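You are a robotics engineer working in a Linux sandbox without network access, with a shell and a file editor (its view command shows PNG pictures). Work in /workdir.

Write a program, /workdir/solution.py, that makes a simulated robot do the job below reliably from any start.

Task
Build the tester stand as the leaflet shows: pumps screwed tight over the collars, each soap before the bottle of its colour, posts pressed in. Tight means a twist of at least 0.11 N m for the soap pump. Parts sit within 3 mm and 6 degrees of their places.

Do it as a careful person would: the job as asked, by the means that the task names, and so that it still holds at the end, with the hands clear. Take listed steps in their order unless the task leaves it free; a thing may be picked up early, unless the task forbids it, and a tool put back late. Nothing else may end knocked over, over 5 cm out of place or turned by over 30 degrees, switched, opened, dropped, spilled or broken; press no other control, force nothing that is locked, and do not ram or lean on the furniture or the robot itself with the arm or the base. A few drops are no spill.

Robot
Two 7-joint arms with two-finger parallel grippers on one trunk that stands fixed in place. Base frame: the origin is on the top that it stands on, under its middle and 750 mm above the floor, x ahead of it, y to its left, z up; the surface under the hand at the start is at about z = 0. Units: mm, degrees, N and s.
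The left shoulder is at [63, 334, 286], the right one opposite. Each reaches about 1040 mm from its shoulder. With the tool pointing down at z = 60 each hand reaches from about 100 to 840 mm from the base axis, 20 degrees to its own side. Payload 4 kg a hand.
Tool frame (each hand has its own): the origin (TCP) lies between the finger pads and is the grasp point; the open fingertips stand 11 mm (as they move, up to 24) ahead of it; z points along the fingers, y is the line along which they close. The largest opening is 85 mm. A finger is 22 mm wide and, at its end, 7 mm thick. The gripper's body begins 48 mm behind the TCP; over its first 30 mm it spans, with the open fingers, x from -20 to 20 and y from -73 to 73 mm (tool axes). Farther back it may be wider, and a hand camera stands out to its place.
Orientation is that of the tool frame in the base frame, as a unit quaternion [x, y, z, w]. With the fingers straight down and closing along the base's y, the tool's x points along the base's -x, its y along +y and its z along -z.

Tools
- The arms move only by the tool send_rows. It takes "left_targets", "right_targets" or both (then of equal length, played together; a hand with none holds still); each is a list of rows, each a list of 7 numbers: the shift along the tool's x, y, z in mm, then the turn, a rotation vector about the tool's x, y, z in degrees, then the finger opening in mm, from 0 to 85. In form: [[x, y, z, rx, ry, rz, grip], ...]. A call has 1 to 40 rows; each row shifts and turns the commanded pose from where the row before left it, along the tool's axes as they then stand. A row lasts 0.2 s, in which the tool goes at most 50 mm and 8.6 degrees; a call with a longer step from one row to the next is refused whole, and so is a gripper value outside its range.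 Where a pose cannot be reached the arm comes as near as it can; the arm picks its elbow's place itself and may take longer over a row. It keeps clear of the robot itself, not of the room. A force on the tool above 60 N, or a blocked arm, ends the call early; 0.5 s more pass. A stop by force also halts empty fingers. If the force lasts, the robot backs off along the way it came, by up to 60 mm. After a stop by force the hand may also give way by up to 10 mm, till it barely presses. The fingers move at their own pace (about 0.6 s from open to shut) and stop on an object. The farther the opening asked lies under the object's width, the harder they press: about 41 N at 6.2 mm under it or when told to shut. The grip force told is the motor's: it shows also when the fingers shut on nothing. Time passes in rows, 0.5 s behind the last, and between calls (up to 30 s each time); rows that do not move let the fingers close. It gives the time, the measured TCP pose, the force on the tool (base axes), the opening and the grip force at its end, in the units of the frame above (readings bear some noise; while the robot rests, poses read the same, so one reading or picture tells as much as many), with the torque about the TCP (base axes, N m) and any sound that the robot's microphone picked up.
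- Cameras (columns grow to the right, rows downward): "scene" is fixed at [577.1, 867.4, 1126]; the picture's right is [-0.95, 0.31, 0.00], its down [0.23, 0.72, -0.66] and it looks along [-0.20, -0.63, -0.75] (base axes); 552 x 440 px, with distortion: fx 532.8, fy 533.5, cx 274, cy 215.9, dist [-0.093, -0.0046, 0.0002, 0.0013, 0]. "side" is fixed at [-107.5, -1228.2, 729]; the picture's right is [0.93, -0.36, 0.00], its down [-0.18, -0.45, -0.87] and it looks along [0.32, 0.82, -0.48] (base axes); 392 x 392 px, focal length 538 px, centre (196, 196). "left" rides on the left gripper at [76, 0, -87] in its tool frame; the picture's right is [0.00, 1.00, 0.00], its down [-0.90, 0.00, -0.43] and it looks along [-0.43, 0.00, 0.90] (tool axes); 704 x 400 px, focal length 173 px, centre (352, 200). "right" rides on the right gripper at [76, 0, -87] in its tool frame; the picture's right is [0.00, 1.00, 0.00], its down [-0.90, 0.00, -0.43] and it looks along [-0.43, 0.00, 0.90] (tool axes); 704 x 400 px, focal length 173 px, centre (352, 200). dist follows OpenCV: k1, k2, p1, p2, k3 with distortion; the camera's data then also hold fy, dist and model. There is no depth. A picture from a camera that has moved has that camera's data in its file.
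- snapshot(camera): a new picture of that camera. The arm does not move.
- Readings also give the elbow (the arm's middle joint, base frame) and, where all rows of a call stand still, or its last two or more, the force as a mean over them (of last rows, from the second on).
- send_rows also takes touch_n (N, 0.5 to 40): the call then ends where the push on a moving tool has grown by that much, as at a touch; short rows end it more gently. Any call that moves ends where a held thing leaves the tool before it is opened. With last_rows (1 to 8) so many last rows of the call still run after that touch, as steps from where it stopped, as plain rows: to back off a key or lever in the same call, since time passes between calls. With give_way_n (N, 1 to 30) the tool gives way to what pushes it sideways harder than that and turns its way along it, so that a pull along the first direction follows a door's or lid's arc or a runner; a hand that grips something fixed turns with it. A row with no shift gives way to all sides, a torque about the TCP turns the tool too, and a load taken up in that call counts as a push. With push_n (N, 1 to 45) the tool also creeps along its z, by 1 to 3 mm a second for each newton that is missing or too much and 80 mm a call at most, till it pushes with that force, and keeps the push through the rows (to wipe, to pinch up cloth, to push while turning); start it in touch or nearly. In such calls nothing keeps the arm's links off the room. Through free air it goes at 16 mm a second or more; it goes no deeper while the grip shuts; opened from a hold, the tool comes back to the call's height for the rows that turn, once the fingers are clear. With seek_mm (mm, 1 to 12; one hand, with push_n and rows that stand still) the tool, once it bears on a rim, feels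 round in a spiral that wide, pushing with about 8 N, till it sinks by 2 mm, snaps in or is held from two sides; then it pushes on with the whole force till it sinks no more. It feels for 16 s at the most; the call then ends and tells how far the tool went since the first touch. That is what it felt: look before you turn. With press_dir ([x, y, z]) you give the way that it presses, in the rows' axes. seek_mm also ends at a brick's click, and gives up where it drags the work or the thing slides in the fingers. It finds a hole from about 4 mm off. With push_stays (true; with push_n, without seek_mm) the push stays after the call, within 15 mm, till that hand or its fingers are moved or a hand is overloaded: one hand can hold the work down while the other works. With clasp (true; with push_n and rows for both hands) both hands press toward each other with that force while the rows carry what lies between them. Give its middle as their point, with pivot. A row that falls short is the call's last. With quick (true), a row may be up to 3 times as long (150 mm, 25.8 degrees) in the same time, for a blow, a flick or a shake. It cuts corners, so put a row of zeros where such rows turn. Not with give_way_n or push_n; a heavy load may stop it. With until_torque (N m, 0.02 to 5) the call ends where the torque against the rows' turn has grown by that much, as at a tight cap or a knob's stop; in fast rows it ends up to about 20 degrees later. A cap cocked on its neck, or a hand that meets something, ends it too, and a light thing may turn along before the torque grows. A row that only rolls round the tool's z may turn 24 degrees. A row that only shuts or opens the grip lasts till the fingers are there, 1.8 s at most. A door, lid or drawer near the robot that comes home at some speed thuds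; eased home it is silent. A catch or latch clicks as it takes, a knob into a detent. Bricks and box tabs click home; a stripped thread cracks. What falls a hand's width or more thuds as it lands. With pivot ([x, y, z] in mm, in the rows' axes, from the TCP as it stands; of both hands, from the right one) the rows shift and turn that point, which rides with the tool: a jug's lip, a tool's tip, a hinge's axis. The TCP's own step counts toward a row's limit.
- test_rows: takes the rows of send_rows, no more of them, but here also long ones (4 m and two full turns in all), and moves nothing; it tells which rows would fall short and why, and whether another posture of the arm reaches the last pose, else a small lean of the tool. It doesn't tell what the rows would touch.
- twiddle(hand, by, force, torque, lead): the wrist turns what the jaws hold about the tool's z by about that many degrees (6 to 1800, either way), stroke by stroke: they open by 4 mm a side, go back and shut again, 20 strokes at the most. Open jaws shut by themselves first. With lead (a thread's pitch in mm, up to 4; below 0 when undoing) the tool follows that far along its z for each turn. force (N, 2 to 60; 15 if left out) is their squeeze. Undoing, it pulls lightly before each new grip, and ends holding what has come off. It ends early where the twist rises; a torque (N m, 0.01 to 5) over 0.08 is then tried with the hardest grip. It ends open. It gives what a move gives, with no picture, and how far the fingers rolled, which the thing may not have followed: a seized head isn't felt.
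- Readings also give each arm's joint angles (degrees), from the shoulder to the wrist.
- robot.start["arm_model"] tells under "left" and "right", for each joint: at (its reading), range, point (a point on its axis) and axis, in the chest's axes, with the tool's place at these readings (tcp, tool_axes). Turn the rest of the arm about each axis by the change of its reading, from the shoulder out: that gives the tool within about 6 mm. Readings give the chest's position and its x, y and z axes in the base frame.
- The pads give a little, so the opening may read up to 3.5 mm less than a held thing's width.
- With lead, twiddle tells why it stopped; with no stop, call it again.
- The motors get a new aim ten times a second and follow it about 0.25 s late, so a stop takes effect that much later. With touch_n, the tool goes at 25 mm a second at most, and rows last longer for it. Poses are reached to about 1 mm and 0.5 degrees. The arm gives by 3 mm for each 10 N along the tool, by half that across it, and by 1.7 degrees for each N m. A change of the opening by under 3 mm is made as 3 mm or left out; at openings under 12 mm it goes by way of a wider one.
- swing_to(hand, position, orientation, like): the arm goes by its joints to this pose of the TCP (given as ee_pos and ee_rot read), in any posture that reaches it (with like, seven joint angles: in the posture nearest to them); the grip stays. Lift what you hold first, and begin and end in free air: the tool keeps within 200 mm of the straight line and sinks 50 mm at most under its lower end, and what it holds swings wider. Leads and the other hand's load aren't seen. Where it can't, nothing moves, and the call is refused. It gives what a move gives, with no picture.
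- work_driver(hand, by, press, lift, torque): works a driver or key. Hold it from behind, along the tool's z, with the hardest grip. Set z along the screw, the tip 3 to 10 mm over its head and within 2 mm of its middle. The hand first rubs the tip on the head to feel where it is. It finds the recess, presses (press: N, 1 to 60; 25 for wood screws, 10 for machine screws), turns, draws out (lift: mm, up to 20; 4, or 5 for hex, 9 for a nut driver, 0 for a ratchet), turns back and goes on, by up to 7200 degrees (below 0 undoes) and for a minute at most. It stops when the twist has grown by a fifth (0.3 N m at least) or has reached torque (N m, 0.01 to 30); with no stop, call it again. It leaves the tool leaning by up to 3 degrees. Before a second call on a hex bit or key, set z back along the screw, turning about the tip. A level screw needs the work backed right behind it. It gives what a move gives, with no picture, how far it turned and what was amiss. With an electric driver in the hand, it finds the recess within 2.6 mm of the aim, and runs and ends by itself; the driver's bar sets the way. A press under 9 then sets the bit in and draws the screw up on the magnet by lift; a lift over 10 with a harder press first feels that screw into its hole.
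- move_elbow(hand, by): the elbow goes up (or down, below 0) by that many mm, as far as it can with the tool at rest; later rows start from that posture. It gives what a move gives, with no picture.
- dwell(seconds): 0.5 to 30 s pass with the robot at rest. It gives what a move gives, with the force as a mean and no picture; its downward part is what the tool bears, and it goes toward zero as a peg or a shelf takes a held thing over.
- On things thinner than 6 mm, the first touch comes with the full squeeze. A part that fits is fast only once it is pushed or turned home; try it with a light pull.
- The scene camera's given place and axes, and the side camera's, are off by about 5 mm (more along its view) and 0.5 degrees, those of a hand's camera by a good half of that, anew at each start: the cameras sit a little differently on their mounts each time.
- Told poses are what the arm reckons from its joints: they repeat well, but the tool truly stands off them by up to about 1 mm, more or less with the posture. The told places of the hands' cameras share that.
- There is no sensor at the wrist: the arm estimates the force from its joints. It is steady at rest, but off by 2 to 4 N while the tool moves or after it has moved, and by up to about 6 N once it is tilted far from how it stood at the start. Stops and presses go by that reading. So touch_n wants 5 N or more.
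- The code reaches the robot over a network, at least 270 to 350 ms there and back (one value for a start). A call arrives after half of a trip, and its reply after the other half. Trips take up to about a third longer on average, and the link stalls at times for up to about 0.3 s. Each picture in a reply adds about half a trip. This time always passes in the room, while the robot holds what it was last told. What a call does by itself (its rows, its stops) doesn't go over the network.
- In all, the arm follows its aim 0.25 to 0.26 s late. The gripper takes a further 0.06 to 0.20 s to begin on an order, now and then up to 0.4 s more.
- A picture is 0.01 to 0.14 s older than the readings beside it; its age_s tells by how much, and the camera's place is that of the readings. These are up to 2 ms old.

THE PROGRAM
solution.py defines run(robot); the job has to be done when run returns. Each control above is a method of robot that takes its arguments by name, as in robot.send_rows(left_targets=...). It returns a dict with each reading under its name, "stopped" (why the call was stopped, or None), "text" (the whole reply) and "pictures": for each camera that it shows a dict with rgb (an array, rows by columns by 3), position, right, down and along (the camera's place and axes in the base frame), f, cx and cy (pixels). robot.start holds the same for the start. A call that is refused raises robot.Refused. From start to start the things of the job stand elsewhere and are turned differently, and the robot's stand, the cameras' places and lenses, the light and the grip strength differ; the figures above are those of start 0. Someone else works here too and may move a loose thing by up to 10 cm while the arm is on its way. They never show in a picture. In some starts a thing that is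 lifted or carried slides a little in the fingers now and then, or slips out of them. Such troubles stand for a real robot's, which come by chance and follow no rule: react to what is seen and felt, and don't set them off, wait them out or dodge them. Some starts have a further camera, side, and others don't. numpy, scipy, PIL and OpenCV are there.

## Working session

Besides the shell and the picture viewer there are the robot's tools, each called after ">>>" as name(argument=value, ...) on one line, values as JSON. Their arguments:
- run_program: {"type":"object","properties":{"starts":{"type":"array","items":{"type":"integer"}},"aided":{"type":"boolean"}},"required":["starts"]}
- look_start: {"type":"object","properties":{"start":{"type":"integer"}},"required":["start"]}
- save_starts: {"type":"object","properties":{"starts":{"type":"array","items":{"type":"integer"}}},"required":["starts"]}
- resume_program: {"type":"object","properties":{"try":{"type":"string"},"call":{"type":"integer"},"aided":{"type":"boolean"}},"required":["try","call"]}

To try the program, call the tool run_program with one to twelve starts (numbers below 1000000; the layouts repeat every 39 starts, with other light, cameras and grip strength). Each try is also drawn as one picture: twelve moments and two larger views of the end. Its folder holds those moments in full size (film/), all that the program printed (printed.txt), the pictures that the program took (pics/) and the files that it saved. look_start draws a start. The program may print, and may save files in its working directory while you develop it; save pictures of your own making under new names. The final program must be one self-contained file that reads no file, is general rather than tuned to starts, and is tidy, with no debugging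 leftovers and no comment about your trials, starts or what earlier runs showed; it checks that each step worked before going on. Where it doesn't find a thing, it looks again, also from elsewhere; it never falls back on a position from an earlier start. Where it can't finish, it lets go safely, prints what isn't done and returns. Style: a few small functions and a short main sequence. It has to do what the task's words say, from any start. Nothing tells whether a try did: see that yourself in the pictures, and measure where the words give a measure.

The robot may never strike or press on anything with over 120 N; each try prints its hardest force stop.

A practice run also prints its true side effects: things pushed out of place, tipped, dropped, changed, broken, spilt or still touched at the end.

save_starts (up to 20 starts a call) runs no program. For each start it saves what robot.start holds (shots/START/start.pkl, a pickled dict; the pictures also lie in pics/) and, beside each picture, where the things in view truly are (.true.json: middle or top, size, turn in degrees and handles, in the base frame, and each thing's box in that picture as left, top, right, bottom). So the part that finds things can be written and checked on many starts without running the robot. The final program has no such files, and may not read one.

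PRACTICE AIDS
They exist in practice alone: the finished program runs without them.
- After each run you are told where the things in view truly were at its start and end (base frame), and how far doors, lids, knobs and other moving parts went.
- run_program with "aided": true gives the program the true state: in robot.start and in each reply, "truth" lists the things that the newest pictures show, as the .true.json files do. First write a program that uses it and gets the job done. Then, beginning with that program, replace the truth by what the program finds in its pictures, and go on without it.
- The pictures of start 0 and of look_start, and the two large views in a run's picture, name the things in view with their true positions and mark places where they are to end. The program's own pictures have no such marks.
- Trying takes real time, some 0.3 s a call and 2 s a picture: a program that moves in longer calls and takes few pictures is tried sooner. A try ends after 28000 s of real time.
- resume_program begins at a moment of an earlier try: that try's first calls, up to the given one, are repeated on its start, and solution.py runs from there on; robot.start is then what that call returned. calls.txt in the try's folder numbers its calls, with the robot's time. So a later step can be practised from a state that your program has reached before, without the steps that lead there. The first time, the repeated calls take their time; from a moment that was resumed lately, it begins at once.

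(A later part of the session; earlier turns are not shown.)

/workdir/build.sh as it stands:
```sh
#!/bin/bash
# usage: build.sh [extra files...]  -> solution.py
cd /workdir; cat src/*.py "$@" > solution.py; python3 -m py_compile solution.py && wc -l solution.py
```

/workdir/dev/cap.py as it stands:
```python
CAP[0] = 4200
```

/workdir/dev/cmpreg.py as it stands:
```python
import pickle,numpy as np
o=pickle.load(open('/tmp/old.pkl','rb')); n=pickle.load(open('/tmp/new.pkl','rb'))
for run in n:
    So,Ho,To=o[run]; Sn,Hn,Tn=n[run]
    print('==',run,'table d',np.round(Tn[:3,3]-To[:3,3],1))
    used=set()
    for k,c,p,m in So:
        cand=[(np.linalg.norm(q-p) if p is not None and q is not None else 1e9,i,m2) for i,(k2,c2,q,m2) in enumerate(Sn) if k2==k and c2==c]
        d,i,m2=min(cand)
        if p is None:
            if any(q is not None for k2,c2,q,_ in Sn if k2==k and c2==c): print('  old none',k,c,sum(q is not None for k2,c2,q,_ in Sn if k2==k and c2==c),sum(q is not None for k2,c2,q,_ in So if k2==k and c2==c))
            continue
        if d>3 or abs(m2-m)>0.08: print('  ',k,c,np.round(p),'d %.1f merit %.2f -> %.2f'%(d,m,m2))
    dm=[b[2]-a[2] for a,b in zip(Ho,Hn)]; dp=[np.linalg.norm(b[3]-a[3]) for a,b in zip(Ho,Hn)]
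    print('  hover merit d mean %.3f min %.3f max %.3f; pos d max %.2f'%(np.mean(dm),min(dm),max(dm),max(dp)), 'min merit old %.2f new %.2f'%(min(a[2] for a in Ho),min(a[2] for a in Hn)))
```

```bash
cd /workdir; ./build.sh dev/dbg.py dev/cap.py >/dev/null 2>&1; cat dev/fake.py | head -60; cp dev/final_037.py solution.py
```

```text
# kinematic dry run of the job on a surveyed world: no pictures, no contact
exec(open('/workdir/dev/lib.py').read())
class Refused(Exception): pass
class Fake(Stub):
    Refused=Refused
    def __init__(s,n):
        super().__init__(n); s.T={}; s.w={h:85. for h in HANDS}; s.t=0; s.turned=0; s.calls=0
    def reply(s,**k):
        r=dict(stopped=None,time_s=s.t); s.calls+=1
        for a in s.world.arms:
            h=a.hand; T=s.T[h]; r[h+'_ee_pos']=T[:3,3]; r[h+'_ee_rot']=Rotation.from_matrix(T[:3,:3]).as_quat(); r[h+'_width']=s.w[h]; r[h+'_wrist_force']=[0,0,50]; r[h+'_elbow']=a.posture(T)[1]
        r.update(k); return r
    def send_rows(s,left_targets=None,right_targets=None,touch_n=None,**k):
        h='left' if left_targets else 'right'; arm=s.world.arms[HANDS.index(h)]
        for row in left_targets or right_targets:
            assert norm(row[:3])<=50 and norm(row[3:6])<=8.6 and 0<=row[6]<=85,row
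            s.T[h]=s.T[h]@twist(row[:6]); s.t+=max(.2,norm(row[:3])/25 if touch_n else 0)
            if arm.ease(s.T[h])<-5: print('   out of reach',arm.posture(s.T[h])[0])
        s.w[h]=row[6] or s.grip; s.t+=.9
        return s.reply()
    def move_elbow(s,**k): return s.reply()
    def twiddle(s,hand,by,**k):
        by=min(by,727-s.turned); s.turned+=by; s.T[hand]=s.T[hand]@pose(yaw=by); s.w[hand]=44.; s.t+=6; done=s.turned>=727
        if done: s.turned=0
        return s.reply(**{'fingers rolled':by,'stopped':'the twist at the wrist rose to the torque asked for' if done else None})
V=namedtuple('V','arm tool')
Arm.look=lambda a:V(a,a.T)
World.covers=lambda *a:{}
def find(world,thing,views,area): return thing.T is not None
def judge(thing,T,covers): return 1,T
def track(*a): return True
def check_hold(*a): pass
def search(*a): pass
def sits(world,thing,step,views): thing.T=step.goal(); return True
def sight_pump(world,step):
    robot.grip=28.7; arm,T=vantage(world,step.thing.centre,270); look_from(world,arm,T,T[2,3])
_hover=hover
def hover(*a):
    plan=_hover(*a); robot.grip=plan.width; return plan
VERB=os.environ.get('V')
def note(*a):
    if a[0] in('TROUBLE','STEP') and (VERB or a[0]=='TROUBLE' or min(a[3])>3) or VERB and a[0] in VERB.split(','): print('  .',*map(brief,a))
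def dry(run):
    global robot
    robot=Fake(int(run.split('start')[1])); w=world_of(run,robot=robot); robot.world=w; w.active=w.arms[0]
    for a in w.arms: robot.T[a.hand]=a.T=a.rest
    steps=leaflet_steps(w.base); t=time.process_time(); build(w,steps)
    print(run,'not done',[s for s in steps if not s.done],'cpu',round(time.process_time()-t),'robot',round(robot.t),'calls',robot.calls,flush=True)
if __name__=='__main__':
    for run in sys.argv[1:]: dry(run)
```

```bash
cd /workdir; cat src/h_job.py
```

```text
# ---------------------------------------------------------------- picking and placing

DEPTHS = {"bottle": 24, "collar": 22, "pump": 77, "dish": 8, "soap": 13, "holder": 24, "post": 26, "sign": 14}


def look_from(world, arm, T, height, sides=False):
    """A picture from this height over the tool's pose T; with sides, two more that tell depths."""
    views = []
    for side in (70, -70) if sides else ():
        aside = T @ pose([0, side, 0])
        if arm.ease(shifted(aside, UP * (max(height - aside[2, 3], 0) + 60))) > 0:
            with suppress(Trouble):
                travel(world, arm, aside, height)
                views.append(arm.look())
    travel(world, arm, T, height)
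    return views + [arm.look()]


def hover(world, thing, choose):
    """Brings a hand just over the thing, looking on the way down; gives the plan that choose makes for it."""
    views, plan = [], choose()
    for rise in (130, 50, 50, 50, 50, 50):
        if plan.cost == np.inf:
            break
        arm, before = plan.arm, thing.centre
        arm.opening = 85.0
        sides = thing.kind == "sign" or rise < 100 and (thing.kind == "post" or not stands(thing.T))
        fresh = look_from(world, arm, plan.pick, plan.pick[2, 3] + rise, sides)
        if not find(world, thing, fresh, world.area(before, 150)):
            raise Trouble(f"the {thing} is not where it was")
        steady = norm(thing.centre - before) < 10
        views = views * int(steady) + fresh
        thing.T = judge(thing, thing.T, world.covers(views, thing))[1]
        plan = choose()
        note("plan", thing, thing.T, plan.cost, plan.arm and plan.arm.hand, plan.pick, plan.put, plan.width)
        if rise < 100 and steady and plan.arm is arm:
            if norm((plan.pick - arm.T)[:2, 3]) < 15 and norm((plan.pick - arm.T)[:3, :3]) < 0.4:
                return plan
    raise Trouble(f"no hand gets at the {thing}")


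def descend(arm, T, step, touch):
    """Lines the tool up over the pose and lowers it there, or till it touches; tells how far it stayed short."""
    above = at_height(T, arm.T[2, 3])
    arm.follow(line(arm.T, above, 10, 4) + line(above, T, step), touch_n=touch)
    return arm.T[2, 3] - T[2, 3]


def lift(arm, rise):
    """Draws the held thing straight up, unless something holds it back."""
    if arm.move(shifted(arm.T, rise * UP), 4, touch_n=9):
        raise Trouble(f"the {arm.held} does not come up")


def draw_out(world, arm):
    """Draws a thing that lay partly under the leaflet, the rack or an arm's column out to the side."""
    thing, roofs = arm.held, Relief([other for other in world.known() if other.kind in ("leaflet", "rack", "column")])
    points = apply(thing.T, thing.skin)[:, None]
    under = roofs.gaps(points, [0])[0] < -25
    if stands(thing.T) or not under.any():
        return
    away, turns = heading(arm.T[:3, 3] - points[under, 0].mean(0)), np.array([0, -20, 20, -40, 40])
    shifts = np.array([np.outer(range(0, 120, 5), pose(yaw=away + turn)[:3, 0]) for turn in turns]) + 4 * UP
    hand = apply(arm.T, hand_skin(round(arm.width), round(arm.width)))
    free = np.cumprod(world.relief(arm, [thing]).gaps(hand + shifts[:, :, None], [0])[0] > -2, axis=1)
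    left = (roofs.gaps(points + shifts[:, :, None, None], [6])[0] < -25).sum(-1)
    cost = np.where(free, left, FAR) + norm(shifts, axis=-1) / 200 + np.abs(turns[:, None]) / 400
    outs = np.array([shifted(arm.T, shift) for shift in shifts.reshape(-1, 3)])
    raised, out = outs[0], outs[np.argmin(cost.ravel() + ramp(arm.ease(shifted(outs, 120 * UP)), 10, -15))]
    note("draw out", under.sum(), cost.min(), (out - arm.T)[:3, 3])
    arm.follow([raised] + line(raised, out, 5), touch_n=9)


def take(world, thing, choose):
    """Grasps the thing and lifts it clear."""
    plan = hover(world, thing, choose)
    arm = plan.arm
    arm.grip(openings(thing.kind, plan.width)[0])
    extra = 2 * (thing.kind == "pump" and plan.width < 6)  # a thin tube is easily missed
    if descend(arm, shifted(plan.pick, -extra * UP), 5, 8) > 2.5 + extra:
        raise Trouble(f"the fingers met something on their way to the {thing}")
    arm.grip(0)
    if not max(plan.width - 4, 1.5) < arm.width < plan.width + 2.5:
        raise Trouble(f"the fingers did not get hold of the {thing}")
    error = inv(arm.T) @ plan.pick  # the pads make good what of it lies across them
    arm.held = thing
    arm.hold = pose(error[:3, 3] * [1, 0, 1], 0, heading(error[[2, 0], 2])) @ inv(plan.pick) @ thing.T
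    draw_out(world, arm)
    lift(arm, 100 if thing.kind == "post" else 45)
    return plan


def check_hold(arm, view):
    """Sees whether the held thing has slid down in the fingers, or a pump sits askew between them."""
    thing, before = arm.held, arm.held.T
    if thing.kind == "sign":  # the camera sees only its edge
        return
    pads, fits = pose(apply(arm.T, (fingertip(arm.width) - 6) * UP), heading(arm.T[:, 1]) - 90), []
    sigma = [1.5, 0.2, 4, 0.7, 0.7, 0.2] if thing.kind == "pump" else [0.3, 0.2, 5, 0.2, 0.4, 0.2]
    for skew in (0, -6, 6) if thing.kind == "pump" else (0,):
        thing.T = pads @ twist([0, 0, 0, skew, 0, 0]) @ inv(pads) @ before
        match = refine(thing, {view: view.cover([])}, sigma, (8, 5, 3, 2, 2), pads)
        fits.append((match - 0.1 * (skew != 0), skew, thing.T))
    match, skew, T = max(fits, key=lambda fit: fit[0])
    change = inv(pads) @ T @ inv(before) @ pads
    thing.T = T  #D
    note("hold", thing, match, change[:3, 3], Rotation.from_matrix(change[:3, :3]).as_rotvec(degrees=True)[:2], skew)
    if match > 0.25 and (skew or norm(change[:3, 3]) > 2):
        arm.hold = inv(arm.T) @ T
    thing.T = arm.T @ arm.hold


def aim(arm, goal, near):
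    """The tool's pose next to near that has the held thing at the goal."""
    spin, period = spin_of(inv(goal) @ near @ arm.hold), PERIODS.get(arm.held.kind)
    return goal @ pose(yaw=period * round(spin / period) if period else spin) @ inv(arm.hold)


def press(arm, force, **options):
    """Pushes straight down till the tool bears the force."""
    for _ in range(4):
        arm.follow([arm.T] * 5, push_n=force, press_dir=(-arm.T[2, :3]).tolist(), **options)
        if options or arm.told("wrist_force")[2] > 0.75 * force:
            break


def line_up(world, arm, near, step):
    """Brings the held thing just over the step's place, looking on the way down; gives the tool's pose at home."""
    depth = DEPTHS[step.kind]
    for _ in range(3):
        T = aim(arm, step.goal(), near)
        view, = look_from(world, arm, T, T[2, 3] + depth + 30)
        check_hold(arm, view)
        if track(world, [view], step.carriers):
            break
        find_base(world)
    descend(arm, shifted(aim(arm, step.goal(), near), UP * (depth + 8)), 5, 8)
    view = arm.look()
    check_hold(arm, view)
    track(world, [view], step.carriers)
    return aim(arm, step.goal(), near)


def push_home(arm, kind, T):
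    """Presses what has entered its place down to the tool's pose T; tells whether that was all it needs."""
    if kind == "post":
        upright = lean_of(arm.T) > 130  # a hand that lies flat would press with its knuckles
        for force in (28, 40) if upright else ():
            if "snap" not in arm.heard:
                press(arm, force)
        return "snap" in arm.heard or upright and arm.T[2, 3] - T[2, 3] < 3
    if kind != "pump" and arm.T[2, 3] - T[2, 3] > (1.2 if kind == "dish" else 2.5):
        press(arm, 10, seek_mm=3)
        note("sought", arm.T[2, 3] - T[2, 3], (arm.T - T)[:2, 3])
    return True


def insert(world, arm, near, step):
    """Lowers the held thing into the step's place; a tube that misses is tried at a slant. Tells whether it is home."""
    depth, is_pump = DEPTHS[step.kind], step.kind == "pump"
    for attempt, slant in enumerate((5, -10, 5) if is_pump else (0, 0, 0)):
        T = line_up(world, arm, near, step)
        arm.heard, fits = "", min(depth - 3, 10)
        short = descend(arm, shifted(T, -4 * UP), 3, 6) - 4
        if fits < short < 40 and (attempt or is_pump):
            press(arm, 8, seek_mm=4)
        if not is_pump and (abs(short) > 1 or step.kind not in ("soap", "sign")):  # a push lets these two drift
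            press(arm, 10)
        note("short", short, arm.T[2, 3] - T[2, 3], (arm.T - T)[:2, 3])
        if -8 < arm.T[2, 3] - T[2, 3] < fits:
            return push_home(arm, step.kind, T)
        lift(arm, T[2, 3] + depth + 15 - arm.T[2, 3])
        pads = pose((fingertip(arm.width) - 6) * UP)
        arm.hold = pads @ pose(pitch=slant) @ inv(pads) @ arm.hold
    raise Trouble(f"the {arm.held} does not go into its place")


def release(arm, rise=60):
    """Opens the fingers and lifts them off."""
    arm.grip(openings(arm.held.kind, round(arm.width))[1] if arm.held else max(arm.opening, arm.told("width") + 8))
    arm.follow(line(arm.T, shifted(arm.T, rise * UP), 12))


def lay_down(world, arm, goals):
    """Leaves the held thing at the easiest of these goals."""
    thing = arm.held
    poses, width = np.vstack([turned(thing.kind, T, np.arange(0, 180, 10)) for T in goals]), round(arm.width)
    tools = poses @ inv(arm.hold)
    cost = strain(arm, world.relief(arm, [thing]), tools, hand_skin(openings(thing.kind, width)[1], width))
    cost += 2 * np.abs(tools[..., 2, 1])
    if cost.min() == np.inf:
        raise Trouble(f"there is no room for the {thing}")
    best = cost.argmin()
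    check_hold(arm, *look_from(world, arm, tools[best], tools[best][2, 3] + 40))
    descend(arm, shifted(aim(arm, poses[best], tools[best]), -8 * UP), 4, 6)
    release(arm)
    thing.T = poses[best]


def set_aside(world, thing, goal):
    plan = take(world, thing, lambda: relay_plan(world, thing, goal))
    thing.detours += 1
    lay_down(world, plan.arm, [plan.goal])


def misplacement(thing, goal):
    """By how many mm and degrees a thing is off its goal."""
    error = inv(goal) @ thing.T
    spin = abs(wrap(spin_of(error), PERIODS.get(thing.kind, 1e-6)))
    shift = apply(error, thing.middle * UP) - thing.middle * UP
    return norm(np.maximum(shift, [-FAR, -FAR, shift[2] / 3])), max(lean_of(error), spin)  # it can hardly sit too low


def sits(world, thing, step, views):
    """Tells whether the views show the thing in the step's place."""
    covers, goal = world.covers(views, thing), step.goal()
    if thing.kind in PERIODS:
        goal = goal @ pose(yaw=PERIODS[thing.kind] * round(spin_of(inv(goal) @ thing.T) / PERIODS[thing.kind]))
    thing.T = goal
    match = refine(thing, covers, [2, 2, 2, 3, 3, 3], (6, 4, 2, 2))
    merit = match * contrast(thing, thing.T[None], covers)[0]
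    shift, turn = misplacement(thing, goal)
    note("sits", thing, match, merit, shift, turn, (inv(goal) @ thing.T)[:3, 3])
    if match < 0.4 or merit < 0.08 or shift > 3.5 or turn > 6:
        return False
    thing.T = goal
    return True


def confirm(world, arm, thing, step):
    """Looks whether the thing that was let go sits right; in doubt, also from both sides."""
    for sides in (thing.kind == "sign", True):
        views = look_from(world, arm, arm.T, arm.T[2, 3], True) if sides else [arm.look()]
        track(world, views, step.carriers)
        if sits(world, thing, step, views):
            return views
    raise Trouble(f"the {thing} does not sit right")


def centre_sign(world, arm, sign, step, grasp):
    """Slides the sign along its slots till it is seen in their middle; grasp is the pose in which it was let go."""
    for _ in range(3):
        covers = world.covers(confirm(world, arm, sign, step), sign)
        goal = sign.T
        refine(sign, covers, [3, 3, 0, 0, 0, 1])
        beside, sign.T = (inv(goal) @ sign.T)[0, 3], goal
        note("beside", beside)
        if abs(beside) < 1.5:
            return
        arm.grip(20)
        if descend(arm, grasp, 5, 8) < 2.5:
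            arm.grip(0)
            arm.move(shifted(arm.T, -beside * goal[:3, 0]), touch_n=9)
        release(arm)


# ---------------------------------------------------------------- screwing a pump on

THREAD, PITCH, TWIST = 728.5, 3.0, 0.18
UNDO, SLIP = 24.0, 9.5  # the turn that takes a pump off its thread, and how far the fingers slip in it
CAUGHT, SEATED, TIGHT = 103.5, 98.5, 92.0  # heights of the cap: on the bottle's lip, on its thread, screwed down


def is_loose(pump):
    return pump.T[2, 3] > SEATED - 0.01


def nozzle_error(world, pump, to_come):
    """How far the pump is to be turned so that its nozzle faces the front after the turn that is to come."""
    return wrap(to_come - 90 - spin_of(inv(world.base.T) @ pump.T))


def sight_pump(world, step):
    """Looks straight down on the pump to see where its nozzle points and, if it is loose, how high it rests."""
    pump, bottle = step.thing, step.host
    arm, T = vantage(world, pump.centre, 270)
    arm.opening = 85.0
    views = look_from(world, arm, T, T[2, 3])
    if not track(world, views, step.carriers[:1]):
        find_base(world)
        raise Trouble("the base is not where it was")
    covers, axis = world.covers(views, pump), bottle.T[:3, 3] * [1, 1, 0]
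    height = SEATED + 1 if is_loose(pump) else pump.T[2, 3]
    poses = np.array([pose(axis + height * UP, yaw) for yaw in range(0, 360, 3)])
    spout = support(apply(poses, np.mgrid[15:23:2, -2:3:2, 36:37].reshape(3, -1).T), "white", covers).mean(1)
    seen = Thing("pump", poses[gaussian_filter1d(spout, 2, mode="wrap").argmax()])
    refine(seen, covers, [1, 1, 8, 3, 3, 3], (6, 4, 3, 2, 2), pose(axis + height * UP))
    if is_loose(pump):
        height = CAUGHT if seen.T[2, 3] > SEATED + 3.1 or lean_of(seen.T) > 4 else SEATED
    pump.T = pose(axis + height * UP, spin_of(seen.T))
    note("pump", spout.max(), np.median(spout), shifted(seen.T, -axis), height, "nozzle", spin_of(inv(world.base.T) @ pump.T))


def stroke_plan(world, pump, by, back=0):
    """The arm and grasp for the longest stroke toward this turn of the pump, after one back, and how long it is."""
    best, steps = [], np.r_[0, back, np.copysign(np.arange(10, 181, 10), by)]
    for arm in world.arms:
        relief = world.relief(arm, [pump])
        for yaw in np.add.outer([0, 180], [0, -15, 15, -30, 30]).ravel():
            poses = np.array([pump.T @ tool((4.5 + fingertip(28.7)) * UP, yaw + step) for step in steps])
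            cost = strain(arm, relief, poses, hand_skin(46, 28.7))
            spin = arm.posture(poses)[0][:, 6]
            free = np.cumprod((cost < np.inf) & (np.abs(spin - spin[0]) < 200)).sum()
            length = min(10 * (free - 2), abs(by))
            cost = cost[0] - length / 30 + abs(wrap(yaw, 180)) / 60 + 2 * (arm is not world.active)
            best.append((cost if length > 0 else np.inf, arm, poses[0], np.copysign(length, by)))
    cost, *stroke = min(best, key=lambda option: option[0])
    if cost == np.inf:
        raise Trouble("no hand can turn the pump")
    return stroke


def reach_cap(world, arm, T):
    """Puts open fingers round the pump's cap."""
    arm.opening = 44.0
    travel(world, arm, T, T[2, 3] + 50)
    arm.opening = 44.0
    if descend(arm, T, 5, 8) > 2.5:
        raise Trouble("the fingers met something on their way to the pump's cap")


def grip_cap(world, arm, T, step):
    """Takes hold of the pump's cap; where there is none, the pump counts as lost."""
    reach_cap(world, arm, T)
    arm.grip(0)
    pump = step.thing
    if arm.width < 25 and is_loose(pump):
        pump.placed, pump.last, pump.T, step.thing = False, pump.centre, None, None
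    if not 25 < arm.width < 31:
        raise Trouble("the fingers did not get hold of the pump's cap")


def leave_cap(arm):
    arm.opening = 44.0
    release(arm, 50)


def seat_pump(world, step):
    """Winds the loose pump off its thread, turns it to where its nozzle is to start, and presses it on again."""
    pump = step.thing
    arm, T, by = stroke_plan(world, pump, nozzle_error(world, pump, THREAD) + SLIP, UNDO)
    grip_cap(world, arm, T, step)
    start = arm.T[2, 3]  #D
    turns = np.r_[np.arange(6, UNDO, 2), np.linspace(UNDO, by, int(abs(by - UNDO) / 8) + 2)]
    arm.follow([shifted(T, min(rise, 9) * UP) @ pose(yaw=-turn) for rise, turn in enumerate(turns)])
    descend(arm, shifted(T @ pose(yaw=-by), -9 * UP), 2, 6)
    z = arm.T[2, 3]  #D
    press(arm, 8, seek_mm=3)
    note("seat", by, z - start, arm.T[2, 3] - start, (arm.T - T)[:2, 3])
    pump.T = pump.T @ pose(yaw=by - SLIP)
    leave_cap(arm)
    sight_pump(world, step)


def tighten(world, pump):
    """Screws the pump down, stroke by stroke, till the wrist feels it tight."""
    total = 0  #D
    for _ in range(10):
        arm, T, by = stroke_plan(world, pump, -180)
        reach_cap(world, arm, T)
        stopped = arm.call("twiddle", hand=arm.hand, by=max(float(-by), 6), force=15, torque=TWIST, lead=PITCH)
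        rolled = abs(arm.reading["fingers rolled"])
        pump.T = pump.T @ pose(-UP * min(PITCH * rolled / 360, pump.T[2, 3] - TIGHT), -rolled)
        total += rolled  #D
        note("stroke", by, rolled, total, stopped, (arm.T - T)[:3, 3])
        arm.opening = float(arm.told("width"))
        arm.follow(line(arm.T, shifted(arm.T, 50 * UP), 12))
        if stopped and "torque" in stopped:
            return
    pump.T = at_height(pump.T, SEATED)  # it can't be on its thread
    raise Trouble("the pump does not get tight")


def unscrew(world, step):
    """Winds the tight pump back to the start of its thread."""
    pump, left = step.thing, THREAD + SLIP
    pump.T = at_height(pump.T, TIGHT)
    while left > 1:
        arm, T, by = stroke_plan(world, pump, min(left, 180))
        grip_cap(world, arm, T, step)
        arm.follow([T @ pose(-UP * PITCH * turn / 360, -turn) for turn in np.linspace(0, by, int(by / 8) + 2)])
        pump.T, left = pump.T @ pose(UP * PITCH * by / 360, by), left - by
        note("undo", by, left, arm.told("wrist_force"), arm.told("wrist_torque"))
        leave_cap(arm)
    pump.T = at_height(pump.T, SEATED)


def screw(world, step):
    """Screws the pump tight; where its nozzle then misses the front, it is undone and started anew."""
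    pump = step.thing
    for attempt in range(3):
        if attempt:
            unscrew(world, step)
        sight_pump(world, step)
        for _ in range(4 if is_loose(pump) else 0):
            seat_pump(world, step)
            if abs(nozzle_error(world, pump, THREAD)) < 3 and pump.T[2, 3] < SEATED + 1:
                break
        tighten(world, pump)
        sight_pump(world, step)
        if abs(nozzle_error(world, pump, 0)) < 4.5:
            return
    print(f"{step}: the nozzle stays off the front")


# ---------------------------------------------------------------- the job

class Step:
    """A part's place in the frame of the base; needs are the steps whose parts carry it."""

    def __init__(self, base, kind, position, colour=None, needs=()):
        self.base, self.kind, self.place, self.colour, self.needs = base, kind, pose(position), colour, needs
        self.thing, self.done = None, False

    def __repr__(self):
        return f"{self.colour or ''} {self.kind} at {self.place[:2, 3].astype(int).tolist()}".strip()

    def takes(self, thing):
        return not self.thing and thing.kind == self.kind and self.colour in (None, thing.colour)

    @property
    def carriers(self):
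        """The parts on whose axis this one sits."""
        return [need.thing for need in self.needs if self.kind != "sign"]

    @property
    def host(self):
        return self.carriers[0] if self.carriers else None

    def goal(self):
        T = self.base.T @ self.place
        return shifted(T, (self.host.T - T)[:3, 3] * [1, 1, 0]) if self.host else T


def leaflet_steps(base):
    """The steps in the leaflet's order. Seen from the front, the base's x points to the right and its y to the back."""
    lanes = (-106, -34, 38)
    bottles = [Step(base, "bottle", [x, 19, 12], colour) for x, colour in zip(lanes, SCENTS)]
    collars = [Step(base, "collar", [x, 19, 82], None, [bottle]) for x, bottle in zip(lanes, bottles)]
    pumps = [Step(base, "pump", [x, 19, SEATED], None, needs) for x, *needs in zip(lanes, bottles, collars)]
    dishes = [Step(base, "dish", [x, -62.6, 12]) for x in lanes]
    soaps = [Step(base, "soap", [x, -62.6, 17], colour, [dish]) for x, colour, dish in zip(lanes, SCENTS, dishes)]
    posts = [Step(base, "post", [x, 79, 10]) for x in (-100, 100)]
    holder, sign = Step(base, "holder", [112, 19, 12]), Step(base, "sign", [0, 79, 136], None, posts)
    return [*bottles, *collars, *pumps, *dishes, *soaps, holder, *posts, sign]


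def obstacle(world, thing, goal, stuck):
    """A loose thing that leans on this one or, if that is stuck, keeps the hand off it."""
    near = sorted((other for other in world.loose() if other.T is not None and other is not thing),
                  key=lambda other: thing.distance(apply(other.T, other.skin)).min())[:3]
    for count, other in enumerate(near, 1):
        points = apply(other.T, other.skin)
        touches = thing.distance(points[points[:, 2] > 0.5 * thing.centre[2]]).min(initial=FAR) < 4
        leans = other.kind == "pump" != thing.kind and touches and (lean_of(other.T) < 85 or thing.centre[2] < 15)
        blocks = stuck and min(best_plan(world, thing, [goal], 0, near[:count]).cost,
                               relay_plan(world, thing, goal, near[:count]).cost) < np.inf
        if (leans or blocks) and relay_plan(world, other, goal).cost < np.inf:
            return other
    return None


def in_stock(world, step):
    """The loose parts for the step whose places are known; where there is none, one is searched for."""
    parts = [thing for thing in world.loose() if step.takes(thing)]
    if all(thing.T is None for thing in parts):
        search(world, [max(parts, key=lambda thing: thing.last is not None)])
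    return [thing for thing in parts if thing.T is not None]


def fetch(world, steps, step):
    """Makes one move toward the step: its part goes into its place, or else something is first set aside."""
    goal = step.goal()
    costs = {thing: best_plan(world, thing, [goal]).cost for thing in in_stock(world, step)}
    for thing in sorted(costs, key=costs.get):
        detour = relay_plan(world, thing, goal).cost + 3 * thing.detours if costs[thing] > 5 else np.inf
        stuck = min(costs[thing], detour) == np.inf
        other = obstacle(world, thing, goal, stuck)
        note("STEP", step, thing.T, np.array(list(costs.values())), detour, other)
        if other or not stuck:
            break
    if other:
        return set_aside(world, other, next(later for later in steps if later.takes(other)).goal())
    if stuck:
        review(world, thing.centre)
        raise Trouble(f"no hand gets at the {thing}")
    if detour < costs[thing]:
        return set_aside(world, thing, goal)
    plan = take(world, thing, lambda: best_plan(world, thing, [goal]))
    home = insert(world, plan.arm, plan.put, step)
    grasp = plan.arm.T
    release(plan.arm)
    if thing.kind in ("pump", "post"):  # their fit is felt; once they are fast they must not be taken again
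        thing.T = step.goal()
    elif thing.kind == "sign":
        centre_sign(world, plan.arm, thing, step, grasp)
    else:
        confirm(world, plan.arm, thing, step)
    if home:
        thing.placed, step.thing, step.done = True, thing, thing.kind != "pump"


def recover(world):
    """Frees the working hand after trouble; what it still holds goes onto the table. Looks for what got lost."""
    arm = world.active
    arm.mishaps.append(arm.T)
    try:
        if arm.held:
            lift(arm, arm.headroom(arm.T, min(260 - arm.T[2, 3], DEPTHS[arm.held.kind] + 20)))
            lay_down(world, arm, free_poses(world, arm.held))
    except Trouble as trouble:
        print(trouble)
        if arm.held:
            descend(arm, shifted(arm.T, -UP * arm.T[2, 3]), 5, 6)
    release(arm, arm.headroom(arm.T, min(260 - arm.T[2, 3], 60)))
    for thing in world.loose():
        if thing.T is None and thing.last is not None:
            review(world, thing.last)


def build(world, steps):
    for step in steps:
        for _ in range(9):
            if step.done or not all(need.done for need in step.needs) or not (step.thing or in_stock(world, step)):
                break
            try:
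                if step.thing:
                    screw(world, step)
                    step.done = True
                else:
                    fetch(world, steps, step)
            except FAULTS as trouble:
                print(f"{step}: {trouble}")
                note("TROUBLE", step, trouble, "" if isinstance(trouble, Trouble) else "BUG " + __import__("traceback").format_exc())
                with suppress(*FAULTS):
                    recover(world)


def run(robot):
    world = World(robot)
    steps = leaflet_steps(world.base)
    try:
        wake(world)
        search(world, [world.base] + world.loose())
        if world.base.T is None:
            raise Trouble("the base is not to be seen")
        build(world, steps)
        travel(world, world.active, world.active.rest)
    except FAULTS as trouble:
        print(trouble)
    left = [step for step in steps if not step.done]
    print(f"not done: {left}" if left else "all steps are done")
```

```bash
cd /workdir; cat dev/lib.py | head -30; timeout 560 python3 dev/fake.py 036_start6 036_start4 036_start37 2>&1 | tail -n 40
```

```text
import sys,pickle,time,os; sys.path.insert(0,'/workdir/dev')
from common import *
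for f in sorted(glob.glob('/workdir/'+os.environ.get('SRC','src')+'/*.py')): exec(compile(open(f).read(),f,'exec'))
np.set_printoptions(precision=1,suppress=True,linewidth=170)
exec(open('/workdir/dev/dbg.py').read().split('def brief')[1].split('CLOCK')[0].join(['def brief','']))
def note(*a): print('  .',*map(brief,a))
class Stub:
    def __init__(s,start): s.start=pickle.load(open(f'/workdir/shots/{start%39}/start.pkl','rb'))
def trace(run):
    out=[]
    with open(f'/workdir/runs/{run}/trace.pkl','rb') as f:
        while True:
            try: out.append(dict(pickle.load(f),k=len(out)))
            except EOFError: return out
@cache
def white0(run,h): return (white_point if 'white_point' in globals() else table_colour)(load(run,'000_'+h)[0]['rgb'])
def world_of(run,st=None,robot=None):
    st=st or pickle.load(open(f'/workdir/runs/{run}/world.pkl','rb'))
    w=World(robot or Stub(int(run.split('start')[1]))); w.table=st['table']
    kinds={x[0] for x in st['things']}; ths=[t for t in w.things if t.kind in kinds]
    for t,(k,T,c,p) in zip(ths,st['things']): t.T,t.placed=T,p
    for a,d in zip(w.arms,st['arms']):
        a.lens,a.rest=d['lens'],d['rest']; a.white=white0(run,a.hand)
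        if robot is None: a.T,a.opening,a.hold=d['T'],d['opening'],d['hold']; a.held=ths[d['held']] if d['held'] is not None else None
    if robot is None: w.active=next((a for a in w.arms if a.hand==st['active']),None)
    return w
def view_of(run,st,w):
    i=HANDS.index(st['hand']); c=load(run,sorted((os.path.basename(f)[:-4] for f in glob.glob(f'/workdir/runs/{run}/pics/*.png') if '/000_' not in f),key=lambda n:int(n.split('_')[0]))[st['k']])[0]; a=w.arms[i]
    v=View(c,a.white if 'white_point' in globals() else table_colour(c['rgb'],a.white)); v.arm,v.tool,v.T,v.name=a,st['arms'][i]['T'],v.told@a.lens,str(st['n']); v.mask_hand(round(st['arms'][i]['width']))
    return v
  . STEP pump at [-106, 19] [339.0 296.9 14.5 yaw 43.1 lean 90.6] [inf 5.2 inf] 5.40 None
  . STEP pump at [-34, 19] [462.3 219.6 14.3 yaw -77.8 lean 89.3] [inf inf] 9.23 None
  . STEP pump at [-34, 19] [346.0 229.0 14.4 yaw -45.0 lean 90.0] [ 3. inf] inf None
  . STEP pump at [38, 19] [410.7 445.8 14.4 yaw 89.4 lean 91.6] [inf] 7.97 None
  . STEP pump at [38, 19] [105.5 -180.0 14.4 yaw 0.0 lean 90.0] [3.1] inf None
036_start6 not done [] cpu 89 robot 1154 calls 370
  . STEP pump at [-106, 19] [555.8 448.9 14.7 yaw 59.9 lean 91.1] [3.5 3.9 inf] inf None
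  . STEP pump at [-34, 19] [507.4 504.2 14.1 yaw -170.3 lean 81.0] [3.8 inf] inf None
  . STEP pump at [38, 19] [588.8 160.8 14.2 yaw -169.0 lean 82.5] [inf] 8.96 None
  . STEP pump at [38, 19] [465.5 345.6 14.4 yaw -90.0 lean 90.0] [3.1] inf None
  . STEP dish at [38, -62] [-103.6 55.6 0.0 yaw -81.6 lean 0.0] [5.7] 7.09 None
  . STEP pink soap at [-34, -62] [178.0 -245.9 0.0 yaw 64.2 lean 0.0] [3.4] inf None
036_start4 not done [] cpu 311 robot 1076 calls 358
  . STEP pump at [-106, 19] [100.5 -155.0 14.4 yaw 0.0 lean 90.0] [3.4 5.3 inf] inf None
  . STEP pump at [-34, 19] [317.7 443.8 14.4 yaw 127.0 lean 92.5] [ 5. inf] inf None
  . STEP pump at [38, 19] [110.0 351.2 14.6 yaw 125.2 lean 90.6] [inf] 11.70 None
036_start37 not done [] cpu 94 robot 1174 calls 374
```

```bash
cd /workdir; python3 dev/cmpreg.py | tail -n 30; tail -n 5 /tmp/n.txt; cat /tmp/bash_jobs.1000/17cb89eba54d/stderr | tail
```

```text
   pump white [544. 439.  16.] d 5.7 merit 0.47 -> 0.47
   pump white [605. 161.  12.] d 3.2 merit 0.34 -> 0.32
   flag yellow [867. 494.  52.] d 6.8 merit 0.47 -> 0.46
  hover merit d mean 0.004 min -0.063 max 0.063; pos d max 0.51 min merit old 0.21 new 0.21
== 036_start6 table d [0. 0. 0.]
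   pump white [327. 284.  20.] d 4.5 merit 0.48 -> 0.42
  hover merit d mean 0.003 min -0.067 max 0.178; pos d max 5.40 min merit old 0.19 new 0.18
== 036_start8 table d [0. 0. 0.]
   pump white [597. 380.   7.] d 9.0 merit 0.59 -> 0.59
   pump white [285. 202.  14.] d 7.2 merit 0.51 -> 0.47
  hover merit d mean -0.000 min -0.019 max 0.019; pos d max 0.08 min merit old 0.11 new 0.11
== 036_start54 table d [0.2 0.  0. ]
   pump white [554. 246.   7.] d 9.1 merit 0.63 -> 0.62
   pump white [429. 400.  10.] d 9.3 merit 0.45 -> 0.40
   pump white [294. 264.  12.] d 7.7 merit 0.41 -> 0.36
  hover merit d mean 0.007 min -0.013 max 0.149; pos d max 0.32 min merit old 0.14 new 0.14
== 036_start67 table d [0. 0. 0.]
   pump white [337. 173.  14.] d 7.7 merit 0.54 -> 0.50
   pump white [557. 179.  15.] d 3.8 merit 0.53 -> 0.47
  hover merit d mean 0.001 min -0.069 max 0.071; pos d max 4.92 min merit old 0.13 new 0.13
== 035_start22 table d [-0.3  0.2  0. ]
   carton green [360. 609.  26.] d 135.0 merit 0.15 -> 0.35
   pump white [469. 444.  10.] d 8.8 merit 0.52 -> 0.49
   pump white [365. 356.  20.] d 5.4 merit 0.49 -> 0.49
  hover merit d mean -0.000 min -0.026 max 0.019; pos d max 0.72 min merit old 0.18 new 0.18
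== 035_start14 table d [ 0. -5.  0.]
   bottle teal [ 77. 422.  46.] d 3.3 merit 0.22 -> 0.16
   pump white [299. 339.  17.] d 6.4 merit 0.50 -> 0.52
   wall None [850. 330. 600.] d 5.0 merit 0.00 -> 0.00
  hover merit d mean -0.000 min -0.034 max 0.027; pos d max 0.10 min merit old 0.16 new 0.18

real	17m55.477s
user	22m51.699s
sys	0m15.279s
tail: option used in invalid context -- 3
```

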